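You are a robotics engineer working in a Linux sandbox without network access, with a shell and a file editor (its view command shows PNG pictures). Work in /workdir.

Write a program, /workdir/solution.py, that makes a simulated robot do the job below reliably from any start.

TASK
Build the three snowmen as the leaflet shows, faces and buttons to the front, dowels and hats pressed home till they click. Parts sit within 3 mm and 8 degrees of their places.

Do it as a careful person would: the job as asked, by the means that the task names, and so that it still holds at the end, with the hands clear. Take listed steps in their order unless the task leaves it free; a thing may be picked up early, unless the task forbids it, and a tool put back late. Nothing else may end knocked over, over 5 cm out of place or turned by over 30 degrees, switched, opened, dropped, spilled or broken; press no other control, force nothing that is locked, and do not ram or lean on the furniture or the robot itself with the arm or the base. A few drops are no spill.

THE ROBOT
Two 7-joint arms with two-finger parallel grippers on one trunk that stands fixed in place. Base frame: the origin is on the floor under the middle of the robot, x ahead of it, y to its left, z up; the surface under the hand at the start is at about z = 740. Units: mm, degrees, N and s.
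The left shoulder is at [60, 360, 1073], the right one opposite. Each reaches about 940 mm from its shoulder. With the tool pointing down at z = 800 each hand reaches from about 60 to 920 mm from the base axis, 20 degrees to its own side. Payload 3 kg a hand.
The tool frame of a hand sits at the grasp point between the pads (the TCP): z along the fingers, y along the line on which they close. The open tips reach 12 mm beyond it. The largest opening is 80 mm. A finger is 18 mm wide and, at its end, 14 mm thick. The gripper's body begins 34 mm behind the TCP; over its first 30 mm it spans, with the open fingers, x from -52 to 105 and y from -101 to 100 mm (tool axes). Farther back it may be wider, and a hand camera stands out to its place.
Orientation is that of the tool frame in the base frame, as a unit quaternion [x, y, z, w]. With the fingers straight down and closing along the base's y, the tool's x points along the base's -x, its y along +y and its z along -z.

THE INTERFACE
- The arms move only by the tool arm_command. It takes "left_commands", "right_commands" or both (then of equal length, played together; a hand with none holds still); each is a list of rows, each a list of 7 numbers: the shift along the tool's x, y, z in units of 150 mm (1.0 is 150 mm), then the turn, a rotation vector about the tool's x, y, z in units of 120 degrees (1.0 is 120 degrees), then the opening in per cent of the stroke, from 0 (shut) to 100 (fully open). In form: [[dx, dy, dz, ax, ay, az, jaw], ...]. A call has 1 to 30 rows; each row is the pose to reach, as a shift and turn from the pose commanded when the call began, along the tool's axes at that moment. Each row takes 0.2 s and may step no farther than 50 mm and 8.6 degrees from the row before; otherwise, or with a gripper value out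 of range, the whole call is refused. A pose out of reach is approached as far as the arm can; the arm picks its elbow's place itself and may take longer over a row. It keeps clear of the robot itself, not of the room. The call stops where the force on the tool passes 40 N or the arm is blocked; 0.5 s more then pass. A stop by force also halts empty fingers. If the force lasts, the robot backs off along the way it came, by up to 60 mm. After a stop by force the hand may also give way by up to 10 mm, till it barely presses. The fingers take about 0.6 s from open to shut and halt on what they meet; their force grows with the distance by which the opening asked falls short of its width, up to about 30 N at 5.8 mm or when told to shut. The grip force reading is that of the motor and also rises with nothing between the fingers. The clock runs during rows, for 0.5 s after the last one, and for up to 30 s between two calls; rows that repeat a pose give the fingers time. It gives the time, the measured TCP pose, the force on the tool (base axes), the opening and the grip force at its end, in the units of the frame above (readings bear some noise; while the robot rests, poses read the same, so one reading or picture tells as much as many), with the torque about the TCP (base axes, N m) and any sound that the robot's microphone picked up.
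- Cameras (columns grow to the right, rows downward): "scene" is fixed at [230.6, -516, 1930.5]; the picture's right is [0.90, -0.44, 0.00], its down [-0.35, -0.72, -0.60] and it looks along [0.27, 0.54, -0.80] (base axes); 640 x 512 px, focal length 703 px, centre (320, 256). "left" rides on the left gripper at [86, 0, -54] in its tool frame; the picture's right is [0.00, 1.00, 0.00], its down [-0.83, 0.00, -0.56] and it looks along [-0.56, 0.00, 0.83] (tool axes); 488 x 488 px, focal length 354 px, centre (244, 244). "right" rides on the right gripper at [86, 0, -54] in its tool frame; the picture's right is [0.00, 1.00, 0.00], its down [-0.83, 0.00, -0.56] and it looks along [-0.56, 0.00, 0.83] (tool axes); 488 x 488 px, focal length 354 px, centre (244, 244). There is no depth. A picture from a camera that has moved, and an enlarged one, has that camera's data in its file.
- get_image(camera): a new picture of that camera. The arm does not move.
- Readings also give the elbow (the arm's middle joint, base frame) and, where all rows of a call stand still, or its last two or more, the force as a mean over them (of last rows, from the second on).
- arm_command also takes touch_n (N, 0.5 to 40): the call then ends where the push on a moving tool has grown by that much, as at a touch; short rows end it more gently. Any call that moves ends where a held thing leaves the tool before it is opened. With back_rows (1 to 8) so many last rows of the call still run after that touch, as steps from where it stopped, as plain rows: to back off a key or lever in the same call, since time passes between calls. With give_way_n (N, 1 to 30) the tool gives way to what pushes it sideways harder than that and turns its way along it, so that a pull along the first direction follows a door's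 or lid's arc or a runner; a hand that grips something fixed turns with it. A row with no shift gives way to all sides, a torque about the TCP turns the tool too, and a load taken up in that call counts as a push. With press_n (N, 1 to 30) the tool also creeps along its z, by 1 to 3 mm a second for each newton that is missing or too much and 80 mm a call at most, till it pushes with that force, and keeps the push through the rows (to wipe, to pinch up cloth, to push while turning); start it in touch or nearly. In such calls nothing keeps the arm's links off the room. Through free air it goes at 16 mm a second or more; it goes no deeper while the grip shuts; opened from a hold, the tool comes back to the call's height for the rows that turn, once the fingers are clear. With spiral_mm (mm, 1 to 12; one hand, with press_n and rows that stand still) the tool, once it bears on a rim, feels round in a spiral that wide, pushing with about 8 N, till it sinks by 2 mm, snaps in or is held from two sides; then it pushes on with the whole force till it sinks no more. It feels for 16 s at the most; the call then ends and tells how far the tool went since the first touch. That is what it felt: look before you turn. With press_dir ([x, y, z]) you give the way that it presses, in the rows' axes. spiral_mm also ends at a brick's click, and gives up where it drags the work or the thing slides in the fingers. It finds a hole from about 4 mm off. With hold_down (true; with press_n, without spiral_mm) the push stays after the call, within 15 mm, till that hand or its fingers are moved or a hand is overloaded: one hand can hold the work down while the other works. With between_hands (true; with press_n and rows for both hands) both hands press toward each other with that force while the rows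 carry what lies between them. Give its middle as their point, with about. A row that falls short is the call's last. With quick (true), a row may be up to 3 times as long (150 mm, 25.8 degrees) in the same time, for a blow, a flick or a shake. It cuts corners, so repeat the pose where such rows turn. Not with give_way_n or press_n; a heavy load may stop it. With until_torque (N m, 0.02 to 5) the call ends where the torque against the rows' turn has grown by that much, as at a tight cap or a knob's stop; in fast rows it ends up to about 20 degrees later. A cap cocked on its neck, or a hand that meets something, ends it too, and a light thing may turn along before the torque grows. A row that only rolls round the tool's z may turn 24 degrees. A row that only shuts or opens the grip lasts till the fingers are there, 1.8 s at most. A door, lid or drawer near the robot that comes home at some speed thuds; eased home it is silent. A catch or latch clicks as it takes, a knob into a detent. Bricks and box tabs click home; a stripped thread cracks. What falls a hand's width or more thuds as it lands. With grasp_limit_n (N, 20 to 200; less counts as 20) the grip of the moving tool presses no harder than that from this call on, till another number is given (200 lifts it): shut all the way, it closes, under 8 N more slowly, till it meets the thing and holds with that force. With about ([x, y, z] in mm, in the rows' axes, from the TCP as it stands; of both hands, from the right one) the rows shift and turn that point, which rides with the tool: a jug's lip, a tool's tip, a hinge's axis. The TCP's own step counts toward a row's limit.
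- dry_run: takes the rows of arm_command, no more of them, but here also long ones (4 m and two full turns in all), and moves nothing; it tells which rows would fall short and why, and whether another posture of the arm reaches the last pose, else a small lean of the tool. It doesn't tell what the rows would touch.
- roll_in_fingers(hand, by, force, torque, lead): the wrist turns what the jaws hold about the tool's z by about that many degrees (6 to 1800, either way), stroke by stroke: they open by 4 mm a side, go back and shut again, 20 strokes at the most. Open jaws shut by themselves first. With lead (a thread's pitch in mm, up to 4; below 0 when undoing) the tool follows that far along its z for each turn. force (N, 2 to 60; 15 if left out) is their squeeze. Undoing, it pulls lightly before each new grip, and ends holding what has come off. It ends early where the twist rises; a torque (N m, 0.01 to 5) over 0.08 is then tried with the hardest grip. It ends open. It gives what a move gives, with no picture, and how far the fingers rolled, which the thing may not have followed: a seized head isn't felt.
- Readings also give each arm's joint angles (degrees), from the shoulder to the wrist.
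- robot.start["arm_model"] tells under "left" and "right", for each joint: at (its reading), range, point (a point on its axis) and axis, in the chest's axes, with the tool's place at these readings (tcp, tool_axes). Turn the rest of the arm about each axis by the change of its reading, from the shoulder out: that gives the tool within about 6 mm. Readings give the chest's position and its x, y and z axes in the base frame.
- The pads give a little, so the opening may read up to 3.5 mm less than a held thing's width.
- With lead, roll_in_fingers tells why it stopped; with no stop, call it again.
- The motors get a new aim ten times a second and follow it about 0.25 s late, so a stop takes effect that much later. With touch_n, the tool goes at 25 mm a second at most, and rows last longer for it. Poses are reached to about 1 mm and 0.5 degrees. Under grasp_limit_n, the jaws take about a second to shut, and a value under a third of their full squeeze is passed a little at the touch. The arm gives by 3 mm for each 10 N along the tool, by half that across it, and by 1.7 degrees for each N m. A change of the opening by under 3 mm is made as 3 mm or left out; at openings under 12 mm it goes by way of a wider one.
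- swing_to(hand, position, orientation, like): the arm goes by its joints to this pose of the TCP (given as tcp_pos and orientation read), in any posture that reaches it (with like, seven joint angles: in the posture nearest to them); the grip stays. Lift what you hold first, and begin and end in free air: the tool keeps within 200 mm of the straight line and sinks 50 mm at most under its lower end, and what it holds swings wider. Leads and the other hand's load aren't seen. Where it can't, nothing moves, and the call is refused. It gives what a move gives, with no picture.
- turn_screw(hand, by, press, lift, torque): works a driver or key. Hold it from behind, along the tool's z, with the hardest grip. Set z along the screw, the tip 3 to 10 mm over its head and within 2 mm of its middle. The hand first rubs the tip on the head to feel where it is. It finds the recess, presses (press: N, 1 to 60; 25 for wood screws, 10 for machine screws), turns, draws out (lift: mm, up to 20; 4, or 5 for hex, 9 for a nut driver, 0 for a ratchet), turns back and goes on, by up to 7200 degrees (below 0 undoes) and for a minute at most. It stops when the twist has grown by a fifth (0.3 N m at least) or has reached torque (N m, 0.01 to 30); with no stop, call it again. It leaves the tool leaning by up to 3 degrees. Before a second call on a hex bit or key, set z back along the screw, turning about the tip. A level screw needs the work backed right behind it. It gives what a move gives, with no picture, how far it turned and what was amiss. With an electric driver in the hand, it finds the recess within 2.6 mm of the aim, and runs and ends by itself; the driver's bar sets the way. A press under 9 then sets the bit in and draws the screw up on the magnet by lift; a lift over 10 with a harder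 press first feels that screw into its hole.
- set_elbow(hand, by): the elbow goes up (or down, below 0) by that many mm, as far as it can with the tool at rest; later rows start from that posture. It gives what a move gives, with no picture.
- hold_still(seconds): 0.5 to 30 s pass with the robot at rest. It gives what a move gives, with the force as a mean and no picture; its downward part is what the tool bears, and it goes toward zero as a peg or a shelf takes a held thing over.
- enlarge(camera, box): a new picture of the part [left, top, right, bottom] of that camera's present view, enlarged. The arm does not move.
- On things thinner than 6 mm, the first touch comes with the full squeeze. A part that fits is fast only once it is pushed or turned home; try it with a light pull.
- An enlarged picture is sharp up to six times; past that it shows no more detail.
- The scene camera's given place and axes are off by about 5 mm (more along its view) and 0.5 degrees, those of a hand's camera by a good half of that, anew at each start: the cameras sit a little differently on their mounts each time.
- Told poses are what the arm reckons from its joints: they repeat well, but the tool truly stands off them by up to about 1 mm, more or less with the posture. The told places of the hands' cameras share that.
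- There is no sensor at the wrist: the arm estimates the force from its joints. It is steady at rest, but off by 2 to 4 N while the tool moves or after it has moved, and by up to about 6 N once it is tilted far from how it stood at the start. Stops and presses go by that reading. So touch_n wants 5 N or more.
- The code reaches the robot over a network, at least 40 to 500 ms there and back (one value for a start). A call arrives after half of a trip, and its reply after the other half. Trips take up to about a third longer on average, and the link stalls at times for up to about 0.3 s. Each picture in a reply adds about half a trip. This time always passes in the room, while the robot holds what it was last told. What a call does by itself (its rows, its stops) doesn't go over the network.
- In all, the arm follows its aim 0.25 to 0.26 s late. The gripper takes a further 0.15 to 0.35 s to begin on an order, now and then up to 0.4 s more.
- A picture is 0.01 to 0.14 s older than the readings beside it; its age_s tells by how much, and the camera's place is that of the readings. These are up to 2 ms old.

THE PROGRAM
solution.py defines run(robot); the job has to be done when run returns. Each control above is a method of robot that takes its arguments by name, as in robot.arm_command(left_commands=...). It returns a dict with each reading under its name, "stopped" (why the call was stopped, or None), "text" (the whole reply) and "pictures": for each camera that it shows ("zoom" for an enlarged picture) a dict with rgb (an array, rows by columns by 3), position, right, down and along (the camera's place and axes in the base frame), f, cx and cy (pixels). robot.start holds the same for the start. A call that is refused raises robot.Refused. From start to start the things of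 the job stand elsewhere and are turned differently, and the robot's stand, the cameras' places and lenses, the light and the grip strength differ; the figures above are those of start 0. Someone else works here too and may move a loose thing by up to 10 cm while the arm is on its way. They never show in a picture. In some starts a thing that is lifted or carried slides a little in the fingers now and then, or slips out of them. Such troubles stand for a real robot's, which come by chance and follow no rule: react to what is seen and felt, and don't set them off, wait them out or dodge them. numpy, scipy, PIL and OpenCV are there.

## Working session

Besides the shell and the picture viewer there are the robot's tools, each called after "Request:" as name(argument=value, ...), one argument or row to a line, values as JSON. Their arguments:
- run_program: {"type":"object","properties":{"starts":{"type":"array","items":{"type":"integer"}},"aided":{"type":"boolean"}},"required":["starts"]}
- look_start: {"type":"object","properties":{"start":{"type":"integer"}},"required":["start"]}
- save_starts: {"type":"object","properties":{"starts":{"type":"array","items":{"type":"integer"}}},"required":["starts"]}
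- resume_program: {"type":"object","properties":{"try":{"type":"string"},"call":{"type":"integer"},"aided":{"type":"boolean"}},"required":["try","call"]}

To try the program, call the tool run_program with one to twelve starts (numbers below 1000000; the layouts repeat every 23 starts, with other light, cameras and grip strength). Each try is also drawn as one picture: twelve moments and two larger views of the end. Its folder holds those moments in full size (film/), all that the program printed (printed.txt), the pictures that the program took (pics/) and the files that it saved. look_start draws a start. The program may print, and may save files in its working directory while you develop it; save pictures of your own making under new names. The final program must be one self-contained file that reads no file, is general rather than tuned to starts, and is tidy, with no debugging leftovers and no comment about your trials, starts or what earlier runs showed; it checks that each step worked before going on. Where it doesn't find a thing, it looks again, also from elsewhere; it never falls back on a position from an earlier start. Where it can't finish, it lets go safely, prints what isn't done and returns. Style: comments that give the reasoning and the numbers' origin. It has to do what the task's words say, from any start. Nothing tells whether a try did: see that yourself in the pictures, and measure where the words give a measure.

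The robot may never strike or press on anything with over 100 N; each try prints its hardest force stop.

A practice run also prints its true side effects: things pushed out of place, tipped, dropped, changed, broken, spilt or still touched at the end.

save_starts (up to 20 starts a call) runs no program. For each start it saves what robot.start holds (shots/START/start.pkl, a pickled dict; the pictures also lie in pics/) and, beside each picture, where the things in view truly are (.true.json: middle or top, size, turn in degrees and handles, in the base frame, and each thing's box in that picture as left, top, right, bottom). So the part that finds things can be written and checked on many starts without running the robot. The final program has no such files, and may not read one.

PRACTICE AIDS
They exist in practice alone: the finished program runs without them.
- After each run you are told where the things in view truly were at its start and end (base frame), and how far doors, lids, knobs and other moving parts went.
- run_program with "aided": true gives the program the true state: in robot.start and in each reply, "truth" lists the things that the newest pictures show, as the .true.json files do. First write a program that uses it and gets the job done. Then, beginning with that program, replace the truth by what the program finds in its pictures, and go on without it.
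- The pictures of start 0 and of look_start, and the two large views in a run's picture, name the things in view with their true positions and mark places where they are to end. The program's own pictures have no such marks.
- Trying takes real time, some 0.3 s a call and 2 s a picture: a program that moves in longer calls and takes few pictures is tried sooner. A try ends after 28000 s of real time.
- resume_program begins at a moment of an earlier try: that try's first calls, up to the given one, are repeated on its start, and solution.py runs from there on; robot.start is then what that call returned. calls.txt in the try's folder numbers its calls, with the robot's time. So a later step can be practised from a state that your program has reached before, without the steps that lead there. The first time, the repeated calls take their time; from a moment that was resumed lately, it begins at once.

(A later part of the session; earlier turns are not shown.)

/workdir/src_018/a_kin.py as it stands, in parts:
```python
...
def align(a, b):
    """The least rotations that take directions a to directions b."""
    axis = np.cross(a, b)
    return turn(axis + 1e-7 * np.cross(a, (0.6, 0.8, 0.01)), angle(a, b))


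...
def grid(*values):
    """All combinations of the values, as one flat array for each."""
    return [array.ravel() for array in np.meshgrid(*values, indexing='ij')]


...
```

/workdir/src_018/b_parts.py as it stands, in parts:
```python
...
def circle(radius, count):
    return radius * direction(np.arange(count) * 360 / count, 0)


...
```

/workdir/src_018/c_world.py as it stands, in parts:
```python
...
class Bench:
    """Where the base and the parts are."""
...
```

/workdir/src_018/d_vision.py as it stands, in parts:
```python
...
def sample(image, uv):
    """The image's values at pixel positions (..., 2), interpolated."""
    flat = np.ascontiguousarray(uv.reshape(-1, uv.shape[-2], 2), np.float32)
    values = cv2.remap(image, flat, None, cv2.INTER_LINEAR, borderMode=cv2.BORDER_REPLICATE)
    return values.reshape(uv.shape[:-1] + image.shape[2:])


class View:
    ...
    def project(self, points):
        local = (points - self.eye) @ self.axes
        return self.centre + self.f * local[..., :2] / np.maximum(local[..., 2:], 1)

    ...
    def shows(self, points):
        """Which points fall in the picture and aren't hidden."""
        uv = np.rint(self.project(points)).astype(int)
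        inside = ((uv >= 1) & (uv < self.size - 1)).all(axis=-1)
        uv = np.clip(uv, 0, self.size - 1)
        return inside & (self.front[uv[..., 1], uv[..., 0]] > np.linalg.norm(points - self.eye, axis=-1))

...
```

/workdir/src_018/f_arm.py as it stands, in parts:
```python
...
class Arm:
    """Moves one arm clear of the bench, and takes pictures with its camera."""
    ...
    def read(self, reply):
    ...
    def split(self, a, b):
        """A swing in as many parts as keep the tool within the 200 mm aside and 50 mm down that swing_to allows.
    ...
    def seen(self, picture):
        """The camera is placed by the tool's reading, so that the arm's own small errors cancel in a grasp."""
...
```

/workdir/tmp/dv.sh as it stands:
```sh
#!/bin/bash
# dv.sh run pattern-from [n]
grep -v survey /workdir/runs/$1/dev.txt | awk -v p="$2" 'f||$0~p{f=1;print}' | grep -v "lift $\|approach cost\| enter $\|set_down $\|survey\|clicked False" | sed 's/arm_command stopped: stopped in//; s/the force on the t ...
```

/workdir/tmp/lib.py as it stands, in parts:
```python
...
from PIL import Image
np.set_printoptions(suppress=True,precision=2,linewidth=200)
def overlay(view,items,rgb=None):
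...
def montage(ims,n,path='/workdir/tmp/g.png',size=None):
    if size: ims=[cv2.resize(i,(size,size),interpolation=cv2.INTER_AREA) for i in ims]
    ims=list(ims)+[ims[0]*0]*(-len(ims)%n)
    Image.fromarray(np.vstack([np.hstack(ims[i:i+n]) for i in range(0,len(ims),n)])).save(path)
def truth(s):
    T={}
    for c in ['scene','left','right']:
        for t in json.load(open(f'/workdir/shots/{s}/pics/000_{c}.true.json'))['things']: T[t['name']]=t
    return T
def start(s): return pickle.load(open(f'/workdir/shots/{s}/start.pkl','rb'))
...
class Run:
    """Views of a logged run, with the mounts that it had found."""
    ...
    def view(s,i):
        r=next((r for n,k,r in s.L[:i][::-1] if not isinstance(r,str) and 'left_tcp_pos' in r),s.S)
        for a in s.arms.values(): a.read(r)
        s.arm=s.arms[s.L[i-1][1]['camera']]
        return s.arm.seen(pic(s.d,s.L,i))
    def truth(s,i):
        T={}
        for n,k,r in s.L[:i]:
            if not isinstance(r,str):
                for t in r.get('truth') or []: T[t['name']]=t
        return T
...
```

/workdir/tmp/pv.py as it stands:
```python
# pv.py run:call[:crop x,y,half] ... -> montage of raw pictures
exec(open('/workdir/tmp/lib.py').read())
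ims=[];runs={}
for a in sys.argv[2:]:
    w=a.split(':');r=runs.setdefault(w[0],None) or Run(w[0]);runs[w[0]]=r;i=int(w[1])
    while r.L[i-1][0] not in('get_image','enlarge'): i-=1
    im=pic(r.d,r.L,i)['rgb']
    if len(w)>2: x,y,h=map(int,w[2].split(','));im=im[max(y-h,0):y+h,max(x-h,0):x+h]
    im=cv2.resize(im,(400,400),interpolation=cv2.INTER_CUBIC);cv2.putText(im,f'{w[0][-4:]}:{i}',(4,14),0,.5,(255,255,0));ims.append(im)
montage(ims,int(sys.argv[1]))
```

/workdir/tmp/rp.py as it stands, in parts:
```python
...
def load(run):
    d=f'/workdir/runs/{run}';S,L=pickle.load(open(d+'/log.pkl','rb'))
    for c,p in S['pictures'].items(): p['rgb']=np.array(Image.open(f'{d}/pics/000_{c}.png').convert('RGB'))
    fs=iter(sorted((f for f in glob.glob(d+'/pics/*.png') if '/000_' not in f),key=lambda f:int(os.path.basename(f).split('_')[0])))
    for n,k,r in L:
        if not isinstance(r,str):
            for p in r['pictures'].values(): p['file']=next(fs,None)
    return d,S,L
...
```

View /workdir/tmp/g.png

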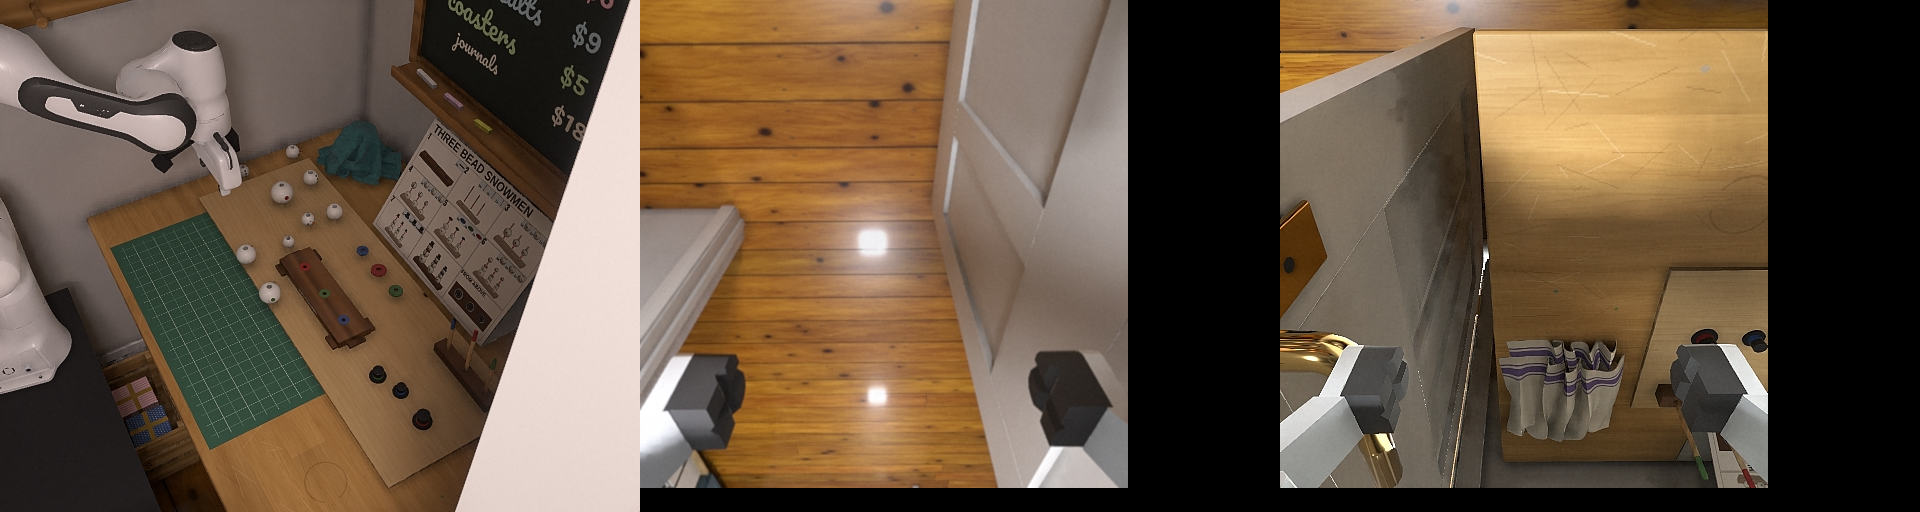

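```bash
cd /workdir; tmp/dv.sh 018_start72 "build blue head" 75
```

```text
[459-481] t839 build blue head True
[481-483] t841 inspect red head [600.1 210.5 883. ] tilt 0.0 yaw -90.5 | T [595.0, 211.0, 883.0] 0 -90.0 high 0.0 None
[481-483] t841 build red head True
[498-503] t876 grasp red hat right on_its_seat cost 3 [-59, 0, 0] hold [-0.4 0. 3.2] w 24.9/24.0
[507-507] t881 gauge_hold hold [-0.5 -0.4 3.2] axis [0.062, 0.011, -0.998] w 24.9 tool [15, 0, 0]
[506-507] t881 sight_guide [600.5 210.5 910. ] [0.003, -0.0, 1.0]
 call 511 row 12 (right hand): ['heard: snap']
[512-514] t897 release red hat [599.5 209.4 917.4] tilt 0.4 yaw -75.2 | T [599.0, 209.0, 913.0] 1 -16.0
[509-514] t897 settle 
[514-518] t902 lean_of red hat [599.5 208.5 917.6] tilt 0.0 yaw -75.2 | T [599.0, 209.0, 913.0] 1 -16.0 lean 2.0
[522-527] t920 grasp red hat left on_its_seat cost 2 [170, 0, 0] hold [0.2 0. 2.8] w 24.6/24.0
[529-531] t925 release red hat [599.8 210.2 917.6] tilt 0.3 yaw 79.9 | T [600.0, 211.0, 913.0] 0 -16.0
[527-531] t925 settle 
[531-536] t930 lean_of red hat [599.8 210.5 917.6] tilt 0.0 yaw 79.9 | T [600.0, 211.0, 913.0] 0 -16.0 lean 0.3
[483-536] t930 build red hat True
[536-541] t937 inspect green head [600. 120.5 867.4] tilt 0.0 yaw -89.5 | T [595.0, 121.0, 868.0] 0 -90.0 high 0.0 None
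[536-541] t937 build green head True
[541-550] t953 examine green hat [ 575.8 -106.2 765.8] tilt 0.0 yaw 90.0 | T [575.0, -105.0, 761.0] 0 140.0 removed
[555-561] t975 examine green hat [ 574.3 -106.8 765.8] tilt 0.0 yaw 90.0 | T [575.0, -105.0, 761.0] 0 140.0 removed
[561-566] t986 grasp green hat right on_its_seat cost 3 [-26, 0, 0] hold [0.1 0. 6.5] w 21.0/21.8
[570-570] t992 gauge_hold hold [-0.2 -0.2 6.2] axis [0.002, -0.01, -1.0] w 21.0 tool [0, 0, 0]
[569-570] t992 sight_guide TROUBLE its dowel is not to be seen
[567-570] t992 enter TROUBLE its dowel is not to be seen
[574-574] t998 gauge_hold hold [-0.1 -0.4 6.2] axis [-0.006, -0.013, -1.0] w 21.0 tool [-60, 0, -1]
 call 575 row 2 (right hand): []
[575-577] t1006 release green hat [ 539.7 -195.7 765.9] tilt 0.4 yaw -149.7 | T [539.0, -196.0, 761.0] 0 106.0
[577-581] t1011 examine green hat [ 539.7 -195.7 765.9] tilt 0.4 yaw -149.7 | T [539.0, -196.0, 761.0] 0 106.0 removed
[581-586] t1023 grasp green hat right on_its_seat cost 2 [14, 0, 0] hold [-0.2 0. 5.9] w 21.0/21.8
[590-590] t1027 gauge_hold hold [ 0. -0.3 5.9] axis [-0.014, 0.001, -1.0] w 21.3 tool [0, 0, 0]
[589-590] t1027 sight_guide TROUBLE its dowel is not to be seen
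[587-590] t1027 enter TROUBLE its dowel is not to be seen
[594-594] t1034 gauge_hold hold [ 0.3 -0.3 6. ] axis [-0.017, -0.004, -1.0] w 21.3 tool [-60, -1, 0]
 call 595 row 2 (right hand): []
[595-597] t1041 release green hat [ 539.7 -195.5 765.9] tilt 0.1 yaw -149.7 | T [539.0, -196.0, 761.0] 0 32.0
[597-610] t1060 examine green hat [ 539.7 -195.5 765.9] tilt 0.1 yaw -149.7 | T [539.0, -196.0, 761.0] 0 32.0 removed
[541-685] t1177 build green hat False
[685-688] t1182 inspect blue head [599.9 37.5 853.2] tilt 0.0 yaw -90.5 | T [595.0, 38.0, 854.0] 0 -91.0 high 0.0 None
[685-688] t1182 build blue head True
[688-697] t1196 examine blue hat [ 615.1 -160. 764.2] tilt 0.0 yaw 90.0 removed
[697-702] t1208 grasp blue hat right on_its_seat cost 3 [114, 0, 0] hold [0.1 0. 5.9] w 18.6/19.4
[705-705] t1211 gauge_hold hold [ 0.8 -0.5 4.2] axis [-0.135, 0.012, -0.991] w 18.6 tool [135, 0, 0]
[704-705] t1211 sight_guide [603.1 34.3 875.1] [0.025, -0.025, 0.999]
 call 707 row 28 (right hand): []
 call 708 row 4 (right hand): []
[711-711] t1224 gauge_hold hold [ 0.9 -0.6 4.1] axis [-0.107, -0.007, -0.994] w 18.6 tool [135, -8, 1]
[710-711] t1224 sight_guide TROUBLE its dowel is not to be seen
[703-711] t1224 enter TROUBLE its dowel is not to be seen
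[714-714] t1228 gauge_hold hold [ 1. -0.6 4.1] axis [-0.103, 0.007, -0.995] w 18.6 tool [135, -6, 0]
[716-716] t1231 gauge_hold hold [ 1.1 -0.5 4.1] axis [-0.098, 0.009, -0.995] w 18.6 tool [165, -6, 0]
 call 717 row 2 (right hand): []
[717-719] t1238 release blue hat [439.2 -94.8 755.2] tilt 0.2 yaw 75.2
[719-732] t1258 examine blue hat [439.2 -94.8 755.2] tilt 0.2 yaw 75.2 removed
[751-762] t1312 examine blue hat [440.5 -95.2 755.2] tilt 0.0 yaw 90.0 removed
[688-838] t1443 build blue hat False
[838-842] t1450 inspect green head [600. 120.5 867.4] tilt 0.0 yaw -89.5 | T [595.0, 121.0, 868.0] 0 -90.0 high 0.0 None
[838-842] t1450 build green head True
[883-887] t1518 grasp TROUBLE it is no longer where it was
[887-891] t1524 inspect green hat [600. 120.5 898.1] tilt 0.0 yaw -90.0 | T [539.0, -196.0, 761.0] 0 32.0 high 0.0 it is not on its snowman
[842-972] t1654 build green hat False
[972-975] t1659 inspect blue head [599.9 37.5 853.2] tilt 0.0 yaw -90.5 | T [595.0, 38.0, 854.0] 0 -91.0 high 0.0 None
[972-975] t1659 build blue head True
[975-1046] t1781 build blue hat False
[1046-1050] t1786 lean_of red hat [599.6 209.5 917.6] tilt 0.0 yaw 79.9 | T [600.0, 211.0, 913.0] 0 -16.0 lean 1.1
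[1046-1050] t1786 build red hat True
```

```bash
cd /workdir; grep calibrate runs/018_start72/dev.txt; python3 tmp/pv.py 3 018_start72:570 018_start72:705 018_start72:711 018_start72:581 018_start72:601 018_start72:605; sed -n '597,612p' runs/018_start72/calls.txt | tr '\n' ';'
```

```text
[0-11] t15 calibrate [-0.04, 4.02, -0.19, 0.06, 0.18, -0.01] [599.7 123.8   0. ] -0.13 white [211.2 216.3 217.3]
[23-36] t54 calibrate [-2.32, -4.56, -1.59, 0.27, 0.05, -0.11] [600. 124.   0.] -0.05 white [136.2 120.4 103. ]
597 1040.8 s arm_command;598 1042.4 s swing_to;599 1042.6 s get_image;600 1044.6 s swing_to;601 1045.9 s swing_to;602 1047.7 s swing_to;603 1048.9 s swing_to;604 1049.2 s get_image;605 1052.5 s swing_to;606 1054.3 s swing_to;607 1056.1 s swing_to;608 1057.8 s swing_to;609 1059.5 s swing_to;610 1059.7 s get_image;611 1062.9 s swing_to;612 1064.3 s swing_to;
```

View /workdir/tmp/g.png

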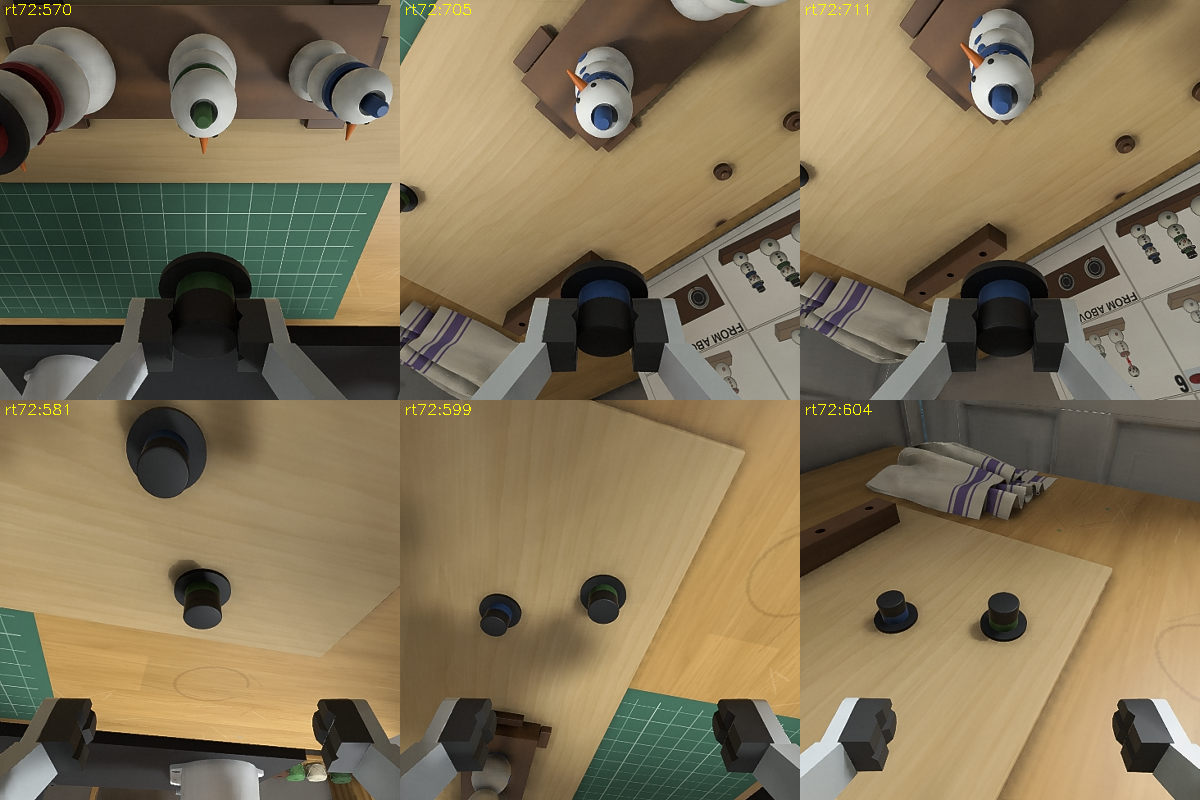

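```bash
cd /workdir; cat tmp/rp.py; cat > tmp/t48.py <<'E'
exec(open('/workdir/tmp/lib.py').read())
def ab(c): c=np.log(np.asarray(c,float)+2); return np.array([c[...,0]-c[...,1],c[...,2]-c[...,1]]).T
out={}
for d in sorted(glob.glob('/workdir/runs/01[578]*')):
    run=d.split('/')[-1]
    if '79' in run: continue
    r=Run(run);b=r.bench
    for side in('left','right'):
        arm=r.arms[side];w0=arm.white.copy();arm.white=np.full(3,200.)
        calls=[i for i,(n,k,x) in enumerate(r.L,1) if n in('get_image','enlarge') and k['camera']==side]
        board=[];fing=[];base=[]
        for i in calls[:4]:
            v=r.view(i)
            x,y=grid(np.arange(-100,130,6),np.arange(-150,150,6));m=(np.abs(x)>62)
            P=b.origin+np.column_stack([x,y,749+0*x])[m]@b.axes.T;P=P[v.shows(P)]
            board.append(sample(v.rgb,v.project(P)[None])[0])
            P=b.origin+np.column_stack([x,y,770+0*x])[(np.abs(x)<35)&(np.abs(y)<125)]@b.axes.T;P=P[v.shows(P)]
            base.append(sample(v.rgb,v.project(P)[None])[0])
        beads=[];hats=[]
        for i in calls[4::3]:
            v=r.view(i);T={t['name']:t for t in r.L[i-1][2].get('truth') or []}
            if r.L[i-1][0]=='get_image' and arm.width>75:
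                rgb=v.rgb;fing.append(np.median(np.hstack([rgb[405:425,2:12],rgb[405:425,476:486]]).reshape(-1,3),axis=0))
            for n,t in T.items():
                if n.split()[-1] in('ball','belly'):
                    c=np.array(t['centre'],float);rad=t['size'][2]/2 if 'size' in t else 15
                    P=c+circle(.72*rad,24)@align(Z,v.eye-c).T;P=P[v.shows(P)]
                    if len(P)>20: beads.append(np.median(sample(v.rgb,v.project(P)[None])[0],axis=0))
        out[run,side]=dict(w0=w0,board=np.median(np.vstack(board),0),boards=[np.median(x,0) for x in board],base=np.median(np.vstack(base),0),fing=np.median(fing,0),fings=np.array(fing),bead=np.median(beads,0),nb=len(beads))
        o=out[run,side];print(run[2:],side[0],*[f"{k} {ab(o[k])} {o[k][1]:.0f}" for k in('w0','fing','board','base','bead')],flush=True)
pickle.dump(out,open('/workdir/tmp/wb.pkl','wb'))
E
time python3 tmp/t48.py 2>&1 | tail -30
```

```text
# replay: python3 tmp/rp.py RUN  (uses the run's own solution.py up to call N, then hands over the job object)
import pickle,sys,glob,time,os,json
import numpy as np
from PIL import Image
class Stop(BaseException): pass
def load(run):
    d=f'/workdir/runs/{run}';S,L=pickle.load(open(d+'/log.pkl','rb'))
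    for c,p in S['pictures'].items(): p['rgb']=np.array(Image.open(f'{d}/pics/000_{c}.png').convert('RGB'))
    fs=iter(sorted((f for f in glob.glob(d+'/pics/*.png') if '/000_' not in f),key=lambda f:int(os.path.basename(f).split('_')[0])))
    for n,k,r in L:
        if not isinstance(r,str):
            for p in r['pictures'].values(): p['file']=next(fs,None)
    return d,S,L
def pic(d,L,i):
    (c,p),=L[i-1][2]['pictures'].items()
    return dict(p,rgb=np.array(Image.open(p['file']).convert('RGB')))
class Replay:
    class Refused(Exception): pass
    def __init__(s,run,upto): s.d,s.start,s.L=load(run);s.i=0;s.upto=upto
    def __getattr__(s,n):
        def f(**k):
            if s.i>=min(s.upto,len(s.L)): raise Stop()
            m,kk,r=s.L[s.i];s.i+=1
            if m!=n: print('DIVERGED at',s.i,m,n);raise Stop()
            if isinstance(r,str): raise s.Refused(r)
            if r['pictures']: r=dict(r,pictures={c:pic(s.d,s.L,s.i) for c in r['pictures']})
            return r
        return f
5_start24 l w0 [ 0.03 -0.02] 194 fing [ 0.09 -0.14] 114 board [ 0.25 -0.43] 138 base [ 0.37 -0.37] 76 bead [ 0.1  -0.12] 146
5_start24 r w0 [ 0.04 -0.04] 166 fing [ 0.04 -0.06] 170 board [ 0.2  -0.38] 177 base [ 0.35 -0.38] 102 bead [ 0.05 -0.04] 157
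5_start29 l w0 [0.   0.01] 206 fing [-0.    0.02] 192 board [ 0.19 -0.35] 144 base [ 0.34 -0.34] 79 bead [ 0.08 -0.06] 145
5_start29 r w0 [ 0.03 -0.01] 199 fing [ 0.17 -0.12] 137 board [ 0.2  -0.36] 157 base [ 0.37 -0.41] 88 bead [ 0.07 -0.11] 129
5_start30 l w0 [ 0.02 -0.05] 196 fing [ 0.04 -0.06] 215 board [ 0.22 -0.44] 148 base [ 0.36 -0.39] 81 bead [ 0.07 -0.1 ] 173
5_start30 r w0 [ 0.01 -0.04] 218 fing [ 0.03 -0.07] 178 board [ 0.21 -0.43] 161 base [ 0.35 -0.41] 92 bead [ 0.07 -0.14] 154
5_start31 l w0 [-0.   -0.04] 200 fing [ 0.03 -0.11] 146 board [ 0.18 -0.38] 119 base [ 0.28 -0.31] 66 bead [ 0.04 -0.08] 129
5_start31 r w0 [ 0.04 -0.02] 210 fing [ 0.04 -0.06] 150 board [ 0.22 -0.36] 184 base [ 0.35 -0.36] 106 bead [ 0.15 -0.04] 146
5_start34 l w0 [ 0.   -0.01] 197 fing [ 0.02 -0.03] 173 board [ 0.23 -0.39] 114 base [ 0.32 -0.33] 61 bead [ 0.04 -0.09] 116
5_start34 r w0 [-0.02 -0.01] 195 fing [ 0.04 -0.03] 134 board [ 0.14 -0.32] 176 base [ 0.29 -0.32] 101 bead [ 0.04 -0.03] 179
5_start35 l w0 [ 0.05 -0.05] 193 fing [ 0.07 -0.1 ] 132 board [ 0.27 -0.46] 125 base [ 0.38 -0.4 ] 66 bead [ 0.11 -0.14] 130
5_start35 r w0 [ 0.05 -0.06] 206 fing [ 0.06 -0.07] 149 board [ 0.22 -0.41] 174 base [ 0.37 -0.41] 102 bead [ 0.12 -0.17] 104
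5_start36 l w0 [-0.04  0.01] 212 fing [-0.04  0.02] 195 board [ 0.17 -0.37] 139 base [ 0.28 -0.31] 73 bead [ 0.02 -0.08] 148
5_start36 r w0 [-0.    0.01] 197 fing [-0.01 -0.  ] 164 board [ 0.14 -0.29] 188 base [ 0.29 -0.31] 110 bead [-0.01  0.02] 59
5_start37 l w0 [-0.05  0.03] 187 fing [-0.02  0.  ] 188 board [ 0.17 -0.34] 126 base [ 0.28 -0.28] 69 bead [ 0.01 -0.06] 143
5_start37 r w0 [-0.05  0.04] 193 fing [-0.03  0.01] 80 board [ 0.12 -0.29] 163 base [ 0.27 -0.29] 95 bead [-0.02 -0.02] 132
5_start38 l w0 [-0.01 -0.02] 200 fing [ 0. -0.] 253 board [ 0.18 -0.39] 186 base [ 0.27 -0.31] 105 bead [ 0.03 -0.07] 183
5_start38 r w0 [-0.01 -0.03] 198 fing [ 0.07 -0.15] 121 board [ 0.18 -0.38] 172 base [ 0.3  -0.36] 99 bead [ 0.03 -0.05] 72
5_start39 l w0 [ 0.03 -0.05] 209 fing [ 0.06 -0.08] 177 board [ 0.25 -0.46] 125 base [ 0.4  -0.43] 67 bead [ 0.11 -0.16] 140
5_start39 r w0 [ 0.04 -0.05] 194 fing [ 0.11 -0.12] 115 board [ 0.22 -0.41] 158 base [ 0.38 -0.42] 91 bead [ 0.12 -0.13] 87
5_start40 l w0 [ 0.05 -0.06] 207 fing [ 0.07 -0.08] 198 board [ 0.28 -0.46] 125 base [ 0.41 -0.42] 64 bead [ 0.11 -0.17] 157
Traceback (most recent call last):
  File "/workdir/tmp/t48.py", line 18, in <module>
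    base.append(sample(v.rgb,v.project(P)[None])[0])
                ~~~~~~^^^^^^^^^^^^^^^^^^^^^^^^^^
  File "/workdir/src/d_vision.py", line 19, in sample
    flat = np.ascontiguousarray(uv.reshape(-1, uv.shape[-2], 2), np.float32)
                                ~~~~~~~~~~^^^^^^^^^^^^^^^^^^^^^
ValueError: cannot reshape array of size 0 into shape (0,2)
real	0m27.922s
user	0m25.370s
sys	0m0.727s
```

```bash
cd /workdir; sed -i 's/^            base.append(sample/            if len(P): base.append(sample/' tmp/t48.py; python3 tmp/t48.py > tmp/wb.txt 2>&1; tail -3 tmp/wb.txt; cat > tmp/t49.py <<'E'
import pickle,numpy as np
np.set_printoptions(suppress=True,precision=3,linewidth=200)
o=pickle.load(open('/workdir/tmp/wb.pkl','rb'))
def ab(c): c=np.log(np.asarray(c,float)+2); return np.array([c[...,0]-c[...,1],c[...,2]-c[...,1]]).T
for side in('left','right'):
    D={k:np.array([ab(v[k]) for (r,s),v in o.items() if s==side]) for k in('w0','fing','board','base','bead')}
    G={k:np.array([np.log(v[k][1]) for (r,s),v in o.items() if s==side]) for k in D}
    print(side,len(D['w0']))
    for k in D: print(' ',k,'mean',D[k].mean(0),'sd',D[k].std(0),'G',np.exp(G[k].mean()).round(),G[k].std().round(2),'| bead-k sd',(D['bead']-D[k]).std(0),'| k-w0 med',np.median(D[k]-D['w0'],0),'max dev',np.abs(D[k]-D['w0']-np.median(D[k]-D['w0'],0)).max(0),'G-w0',np.std(G[k]-G['w0']).round(2),'Gbead-k',np.std(G['bead']-G[k]).round(2))
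for (r,s),v in o.items():
    if r.endswith('72'): print(r,s,*[f"{k} {ab(v[k])} {v[k][1]:.0f}" for k in('w0','fing','board','base','bead')],[ (ab(x),x[1]) for x in v['boards']])
import glob
W=[]
for f in glob.glob('/workdir/shots/*/start.pkl'):
    S=pickle.load(open(f,'rb'))
    for side in('left','right'):
        rgb=S['pictures'][side]['rgb'];w=np.median(np.hstack([rgb[405:425,2:12],rgb[405:425,476:486]]).reshape(-1,3),axis=0);W.append([*ab(w),w[1],side=='left',int(f.split('/')[-2])])
W=np.array(W)
for s in(1,0): print(np.percentile(W[W[:,3]==s,:3],[0,2,10,50,90,98,100],axis=0).T)
print(W[(W[:,0]>.08)|(W[:,1]<-.1)|(W[:,2]<140)])
E
python3 tmp/t49.py
```

```text
    def ab(c): c=np.log(np.asarray(c,float)+2); return np.array([c[...,0]-c[...,1],c[...,2]-c[...,1]]).T
                                                                 ~^^^^^^^
IndexError: invalid index to scalar variable.Traceback (most recent call last):
  File "/workdir/tmp/t49.py", line 3, in <module>
    o=pickle.load(open('/workdir/tmp/wb.pkl','rb'))
                  ~~~~^^^^^^^^^^^^^^^^^^^^^^^^^^^^
FileNotFoundError: [Errno 2] No such file or directory: '/workdir/tmp/wb.pkl'
```

```bash
cd /workdir; sed -i 's/^        out\[run,side\]=dict/        if not fing or not beads: print("skip",run,side);continue\n        out[run,side]=dict/' tmp/t48.py; python3 tmp/t48.py > tmp/wb.txt 2>&1; grep skip tmp/wb.txt; tail -1 tmp/wb.txt; python3 tmp/t49.py
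```

```text
skip 015_start44 right
8_start80 r w0 [ 0.05 -0.04] 201 fing [ 0.14 -0.19] 112 board [ 0.21 -0.38] 180 base [ 0.36 -0.38] 104 bead [ 0.1  -0.05] 67
left 35
  w0 mean [ 0.    -0.016] sd [0.026 0.028] G 202.0 0.06 | bead-k sd [0.02  0.018] | k-w0 med [0. 0.] max dev [0. 0.] G-w0 0.0 Gbead-k 0.12
  fing mean [ 0.029 -0.055] sd [0.036 0.041] G 156.0 0.21 | bead-k sd [0.03  0.037] | k-w0 med [ 0.024 -0.036] max dev [0.092 0.11 ] G-w0 0.19 Gbead-k 0.18
  board mean [ 0.208 -0.4  ] sd [0.032 0.037] G 136.0 0.11 | bead-k sd [0.018 0.015] | k-w0 med [ 0.211 -0.385] max dev [0.044 0.038] G-w0 0.1 Gbead-k 0.07
  base mean [ 0.329 -0.345] sd [0.036 0.042] G 73.0 0.12 | bead-k sd [0.02  0.025] | k-w0 med [ 0.33  -0.326] max dev [0.044 0.051] G-w0 0.11 Gbead-k 0.08
  bead mean [ 0.064 -0.104] sd [0.034 0.035] G 140.0 0.12 | bead-k sd [0. 0.] | k-w0 med [ 0.061 -0.091] max dev [0.052 0.045] G-w0 0.12 Gbead-k 0.0
right 34
  w0 mean [ 0.016 -0.023] sd [0.036 0.036] G 196.0 0.11 | bead-k sd [0.045 0.045] | k-w0 med [0. 0.] max dev [0. 0.] G-w0 0.0 Gbead-k 0.31
  fing mean [ 0.067 -0.098] sd [0.049 0.072] G 131.0 0.21 | bead-k sd [0.05  0.081] | k-w0 med [ 0.037 -0.04 ] max dev [0.124 0.18 ] G-w0 0.19 Gbead-k 0.33
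  board mean [ 0.18  -0.359] sd [0.043 0.042] G 178.0 0.09 | bead-k sd [0.039 0.04 ] | k-w0 med [ 0.171 -0.336] max dev [0.145 0.156] G-w0 0.11 Gbead-k 0.31
  base mean [ 0.33  -0.364] sd [0.038 0.046] G 103.0 0.09 | bead-k sd [0.033 0.044] | k-w0 med [ 0.318 -0.339] max dev [0.161 0.17 ] G-w0 0.11 Gbead-k 0.32
  bead mean [ 0.066 -0.075] sd [0.05  0.052] G 99.0 0.3 | bead-k sd [0. 0.] | k-w0 med [ 0.046 -0.05 ] max dev [0.163 0.104] G-w0 0.31 Gbead-k 0.0
018_start72 left w0 [-0.024  0.004] 216 fing [-0.022 -0.03 ] 150 board [ 0.188 -0.377] 128 base [ 0.299 -0.303] 72 bead [ 0.038 -0.103] 126 [(array([ 0.192, -0.373]), np.float32(126.30372)), (array([ 0.18 , -0.381]), np.float32(128.4797)), (array([ 0.192, -0.383]), np.float32(127.60987)), (array([ 0.186, -0.367]), np.float32(130.27975))]
018_start72 right w0 [ 0.121 -0.154] 120 fing [ 0.122 -0.28 ] 102 board [ 0.147 -0.334] 170 base [ 0.278 -0.322] 99 bead [ 0.004 -0.1  ] 105 [(array([ 0.146, -0.326]), np.float32(171.42783)), (array([ 0.149, -0.348]), np.float32(166.6533)), (array([ 0.152, -0.347]), np.float32(167.45143)), (array([ 0.144, -0.318]), np.float32(171.57765))]
[[ -0.08   -0.065  -0.04    0.      0.047   0.085   0.097]
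 [ -0.106  -0.095  -0.073  -0.02    0.021   0.04    0.075]
 [155.    161.62  171.    200.    233.8   252.76  255.   ]]
[[ -0.14   -0.06   -0.027   0.009   0.052   0.084   0.149]
 [ -0.155  -0.118  -0.074  -0.016   0.013   0.031   0.048]
 [114.    147.62  165.2   205.    243.    255.    255.   ]]
[[   0.088   -0.056  183.       1.    1121.   ]
 [   0.149   -0.104  210.       0.    1024.   ]
 [   0.083   -0.091  194.       1.      17.   ]
 [   0.093   -0.069  192.5      1.    1070.   ]
 [   0.084   -0.068  225.       0.    1068.   ]
 [   0.097   -0.098  213.       1.    1057.   ]
 [   0.071   -0.155  134.       0.    1022.   ]
 [   0.082   -0.058  174.       0.    1000.   ]
 [   0.026   -0.105  148.       0.    1092.   ]
 [   0.109   -0.122  181.       0.    1104.   ]
 [   0.017   -0.106  177.       1.    1082.   ]
 [   0.048   -0.101  179.5      0.    1082.   ]
 [   0.043   -0.102  205.       1.    1110.   ]
 [   0.067   -0.144  170.       0.    1034.   ]
 [   0.086   -0.088  188.       1.    1097.   ]
 [   0.073   -0.101  195.       0.    1001.   ]
 [   0.017    0.009  114.       0.    1113.   ]
 [   0.088   -0.079  182.       0.    1133.   ]
 [   0.071   -0.08   128.       0.    1080.   ]
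 [   0.06    -0.143  193.       0.    1038.   ]]
```

```bash
cd /workdir; cat > tmp/t50.py <<'E'
exec(open('/workdir/tmp/lib.py').read())
out=[]
for f in sorted(glob.glob('/workdir/shots/*/start.pkl'))[:70]:
    s=int(f.split('/')[-2]);S=start(s);T=truth(s)
    if 'red scarf ring' not in T: continue
    o=np.array(T['red scarf ring']['centre'])-(145,0,760)
    b=Bench();b.origin=o;A=[Arm(type('R',(),{'start':S})(),h,b) for h in('left','right')];A[0].other,A[1].other=A[1],A[0]
    w=[a.white[1]**2/200 for a in A]
    for a in A: a.white=np.full(3,200.)
    V=[a.seen(S['pictures'][a.side]) for a in A]
    x,y=grid(np.arange(-350,200,10),np.arange(-400,400,10));P=o+np.column_stack([x,y,745+0*x]);P=P[V[0].shows(P)&V[1].shows(P)]
    if len(P)<100: continue
    c=[sample(v.rgb,v.project(P)[None])[0] for v in V]
    out.append([np.median(np.log(c[0][:,1]/c[1][:,1])),np.log(w[0]/w[1]),V[0].rgb.mean(),V[1].rgb.mean()])
out=np.array(out);print(len(out),out.mean(0),out.std(0),np.corrcoef(out.T)[0])
r=Run('018_start72')
for side in('left','right'):
    r.arms[side].white=np.full(3,200.)
    print(side,[int(r.view(i).rgb.mean()) for i,(n,k,x) in enumerate(r.L,1) if n in('get_image','enlarge') and k['camera']==side][:50])
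E
python3 tmp/t50.py
```

```text
59 [  0.18   0.03 107.76 114.81] [ 0.14  0.16 12.7  12.11] [ 1.    0.4   0.61 -0.34]
left [116, 106, 106, 120, 111, 115, 105, 94, 119, 112, 122, 106, 90, 119, 131, 94, 91, 101, 91, 117, 99, 148, 124, 118, 118, 99, 111, 80, 115, 133, 99, 118, 112, 112, 100, 141, 118, 110, 101, 135, 99, 86, 80, 104, 109, 129, 115, 92, 83, 85]
right [136, 120, 120, 136, 101, 87, 88, 88, 73, 104, 80, 87, 107, 97, 93, 84, 105, 89, 90, 87, 109, 98, 104, 111, 96, 104, 78, 111, 98, 118, 117, 84, 114, 112, 114, 123, 107, 90, 108, 103, 112, 128, 111, 97, 128, 101, 81, 76, 70, 73]
```

```bash
cd /workdir; cat > tmp/t51.py <<'E'
exec(open('/workdir/tmp/lib.py').read())
r=Run('018_start72');b=r.bench
x,y=grid(np.arange(-350,200,8),np.arange(-400,400,8));P=b.origin+np.column_stack([x,y,745+0*x])
for a in r.arms.values(): a.white=np.full(3,200.)
ims=[]
for side in('left','right'):
    calls=[i for i,(n,k,x) in enumerate(r.L,1) if n in('get_image','enlarge') and k['camera']==side][:9]
    for a in r.arms.values(): a.read(r.S)
    V=[r.arms[side].seen(r.S['pictures'][side])]+[r.view(i) for i in calls]
    for v in V[:6]: ims.append(cv2.resize(v.rgb.astype(np.uint8),(300,300)))
    for u,v in zip(V,V[1:]):
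        Q=P[u.shows(P)&v.shows(P)]
        if len(Q)>50:
            l=np.log(sample(v.rgb,v.project(Q)[None])[0][:,1]/sample(u.rgb,u.project(Q)[None])[0][:,1]);print(side,len(Q),np.percentile(l,[10,30,50,70,90]),v.rgb.mean().round())
montage(ims,6)
E
python3 tmp/t51.py
```

```text
left 889 [-0.42 -0.32 -0.17  0.03  0.23] 116.0
left 1095 [-0.11 -0.05 -0.02  0.02  0.06] 107.0
left 870 [-0.24 -0.07 -0.01  0.03  0.14] 107.0
left 806 [-0.08  0.02  0.08  0.19  0.43] 120.0
left 83 [-0.42 -0.35 -0.3  -0.23 -0.18] 112.0
left 1029 [0.04 0.11 0.12 0.14 0.21] 115.0
left 932 [-0.29 -0.14 -0.12 -0.09  0.4 ] 105.0
left 1038 [-0.15 -0.01  0.03  0.06  0.2 ] 94.0
right 836 [0.17 0.21 0.28 0.39 0.54] 136.0
right 1227 [-0.41 -0.24 -0.14 -0.06 -0.01] 120.0
right 895 [-0.37 -0.13  0.01  0.04  0.15] 121.0
right 934 [-0.05  0.01  0.07  0.22  0.46] 136.0
right 620 [-0.5  -0.36 -0.27 -0.21 -0.15] 101.0
right 942 [-0.16 -0.03 -0.01  0.01  0.04] 87.0
right 51 [-0.57  0.01  0.09  0.13  0.4 ] 89.0
right 65 [0.3  0.36 0.38 0.39 0.4 ] 88.0
```

View /workdir/tmp/g.png

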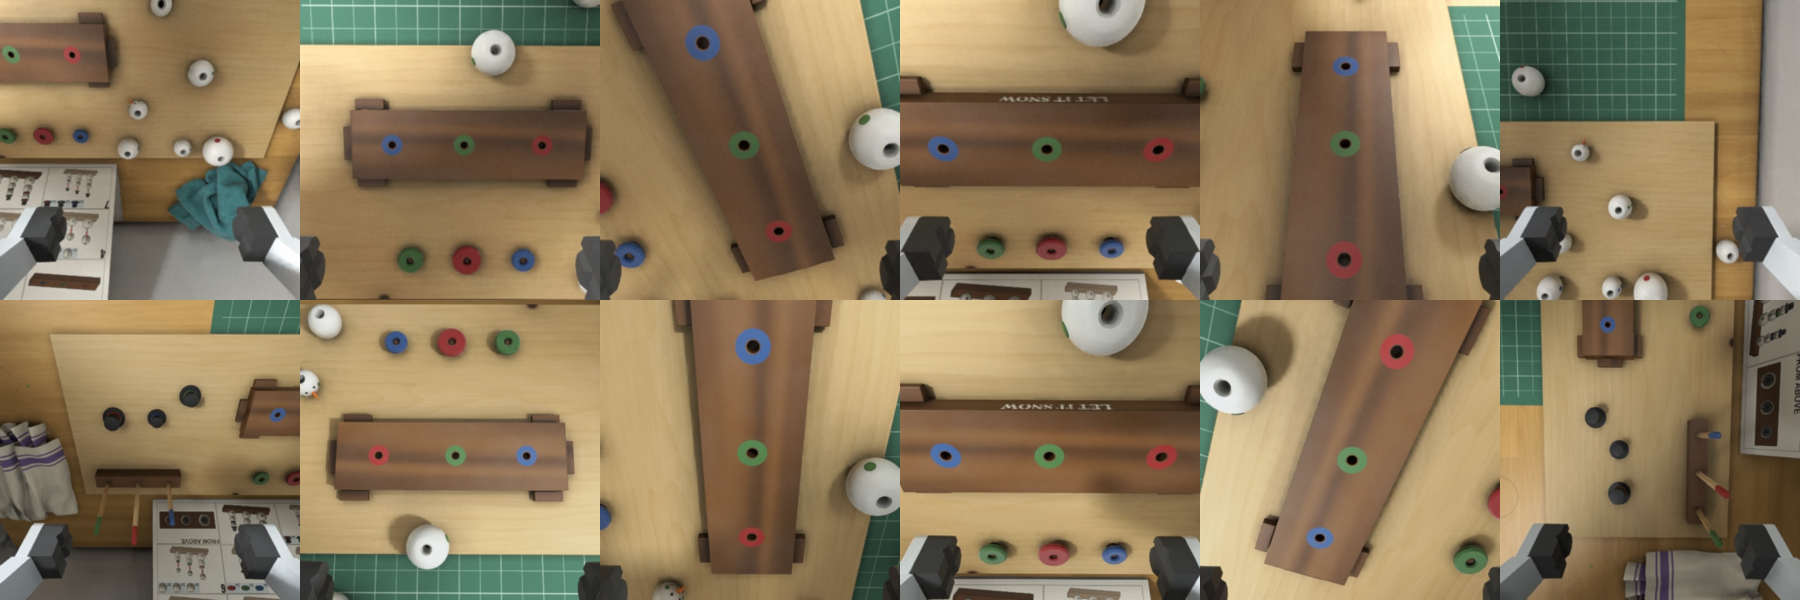

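```bash
cd /workdir; cat > tmp/t52.py <<'E'
exec(open('/workdir/tmp/lib.py').read())
def ab(c): c=np.log(np.asarray(c,float)); return np.array([c[...,0]-c[...,1],c[...,2]-c[...,1]]).T
o=pickle.load(open('/workdir/tmp/wb.pkl','rb'));res={'left':[],'right':[]}
for (run,side),v0 in o.items():
    r=Run(run);b=r.bench;r.arms[side].white=np.full(3,200.)
    calls=[i for i,(n,k,x) in enumerate(r.L,1) if n in('get_image','enlarge') and k['camera']==side][:4]
    x,y=grid((-95,-80,-65,65,80,95),np.arange(-150,150,6));P=b.origin+np.column_stack([x,y,749+0*x])@b.axes.T
    c=np.vstack([sample(v.rgb,v.project(P))[v.shows(P)] for v in map(r.view,calls)])
    hi=c[c[:,1]>np.percentile(c[:,1],70)]
    res[side].append([*ab(np.median(c,0))-ab(v0['w0']),*np.median(ab(c),0)-ab(v0['w0']),*np.median(ab(hi),0)-ab(v0['w0']),*ab(v0['bead'])-np.median(ab(c),0),*ab(v0['bead'])-np.median(ab(hi),0)])
for s,a in res.items(): a=np.array(a);print(s,np.median(a,0).round(3),'\n',(1.48*np.median(np.abs(a-np.median(a,0)),0)).round(3))
E
sed -i 's/precision=2/precision=3/' tmp/lib.py; python3 tmp/t52.py; sed -i 's/precision=3/precision=2/' tmp/lib.py
```

```text
left [ 0.213 -0.391  0.211 -0.383  0.184 -0.34  -0.145  0.294 -0.117  0.259] 
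 [0.017 0.021 0.016 0.018 0.018 0.027 0.014 0.014 0.024 0.023]
right [ 0.17  -0.334  0.17  -0.332  0.128 -0.289 -0.123  0.279 -0.085  0.241] 
 [0.017 0.024 0.017 0.022 0.032 0.027 0.033 0.056 0.046 0.05 ]
```

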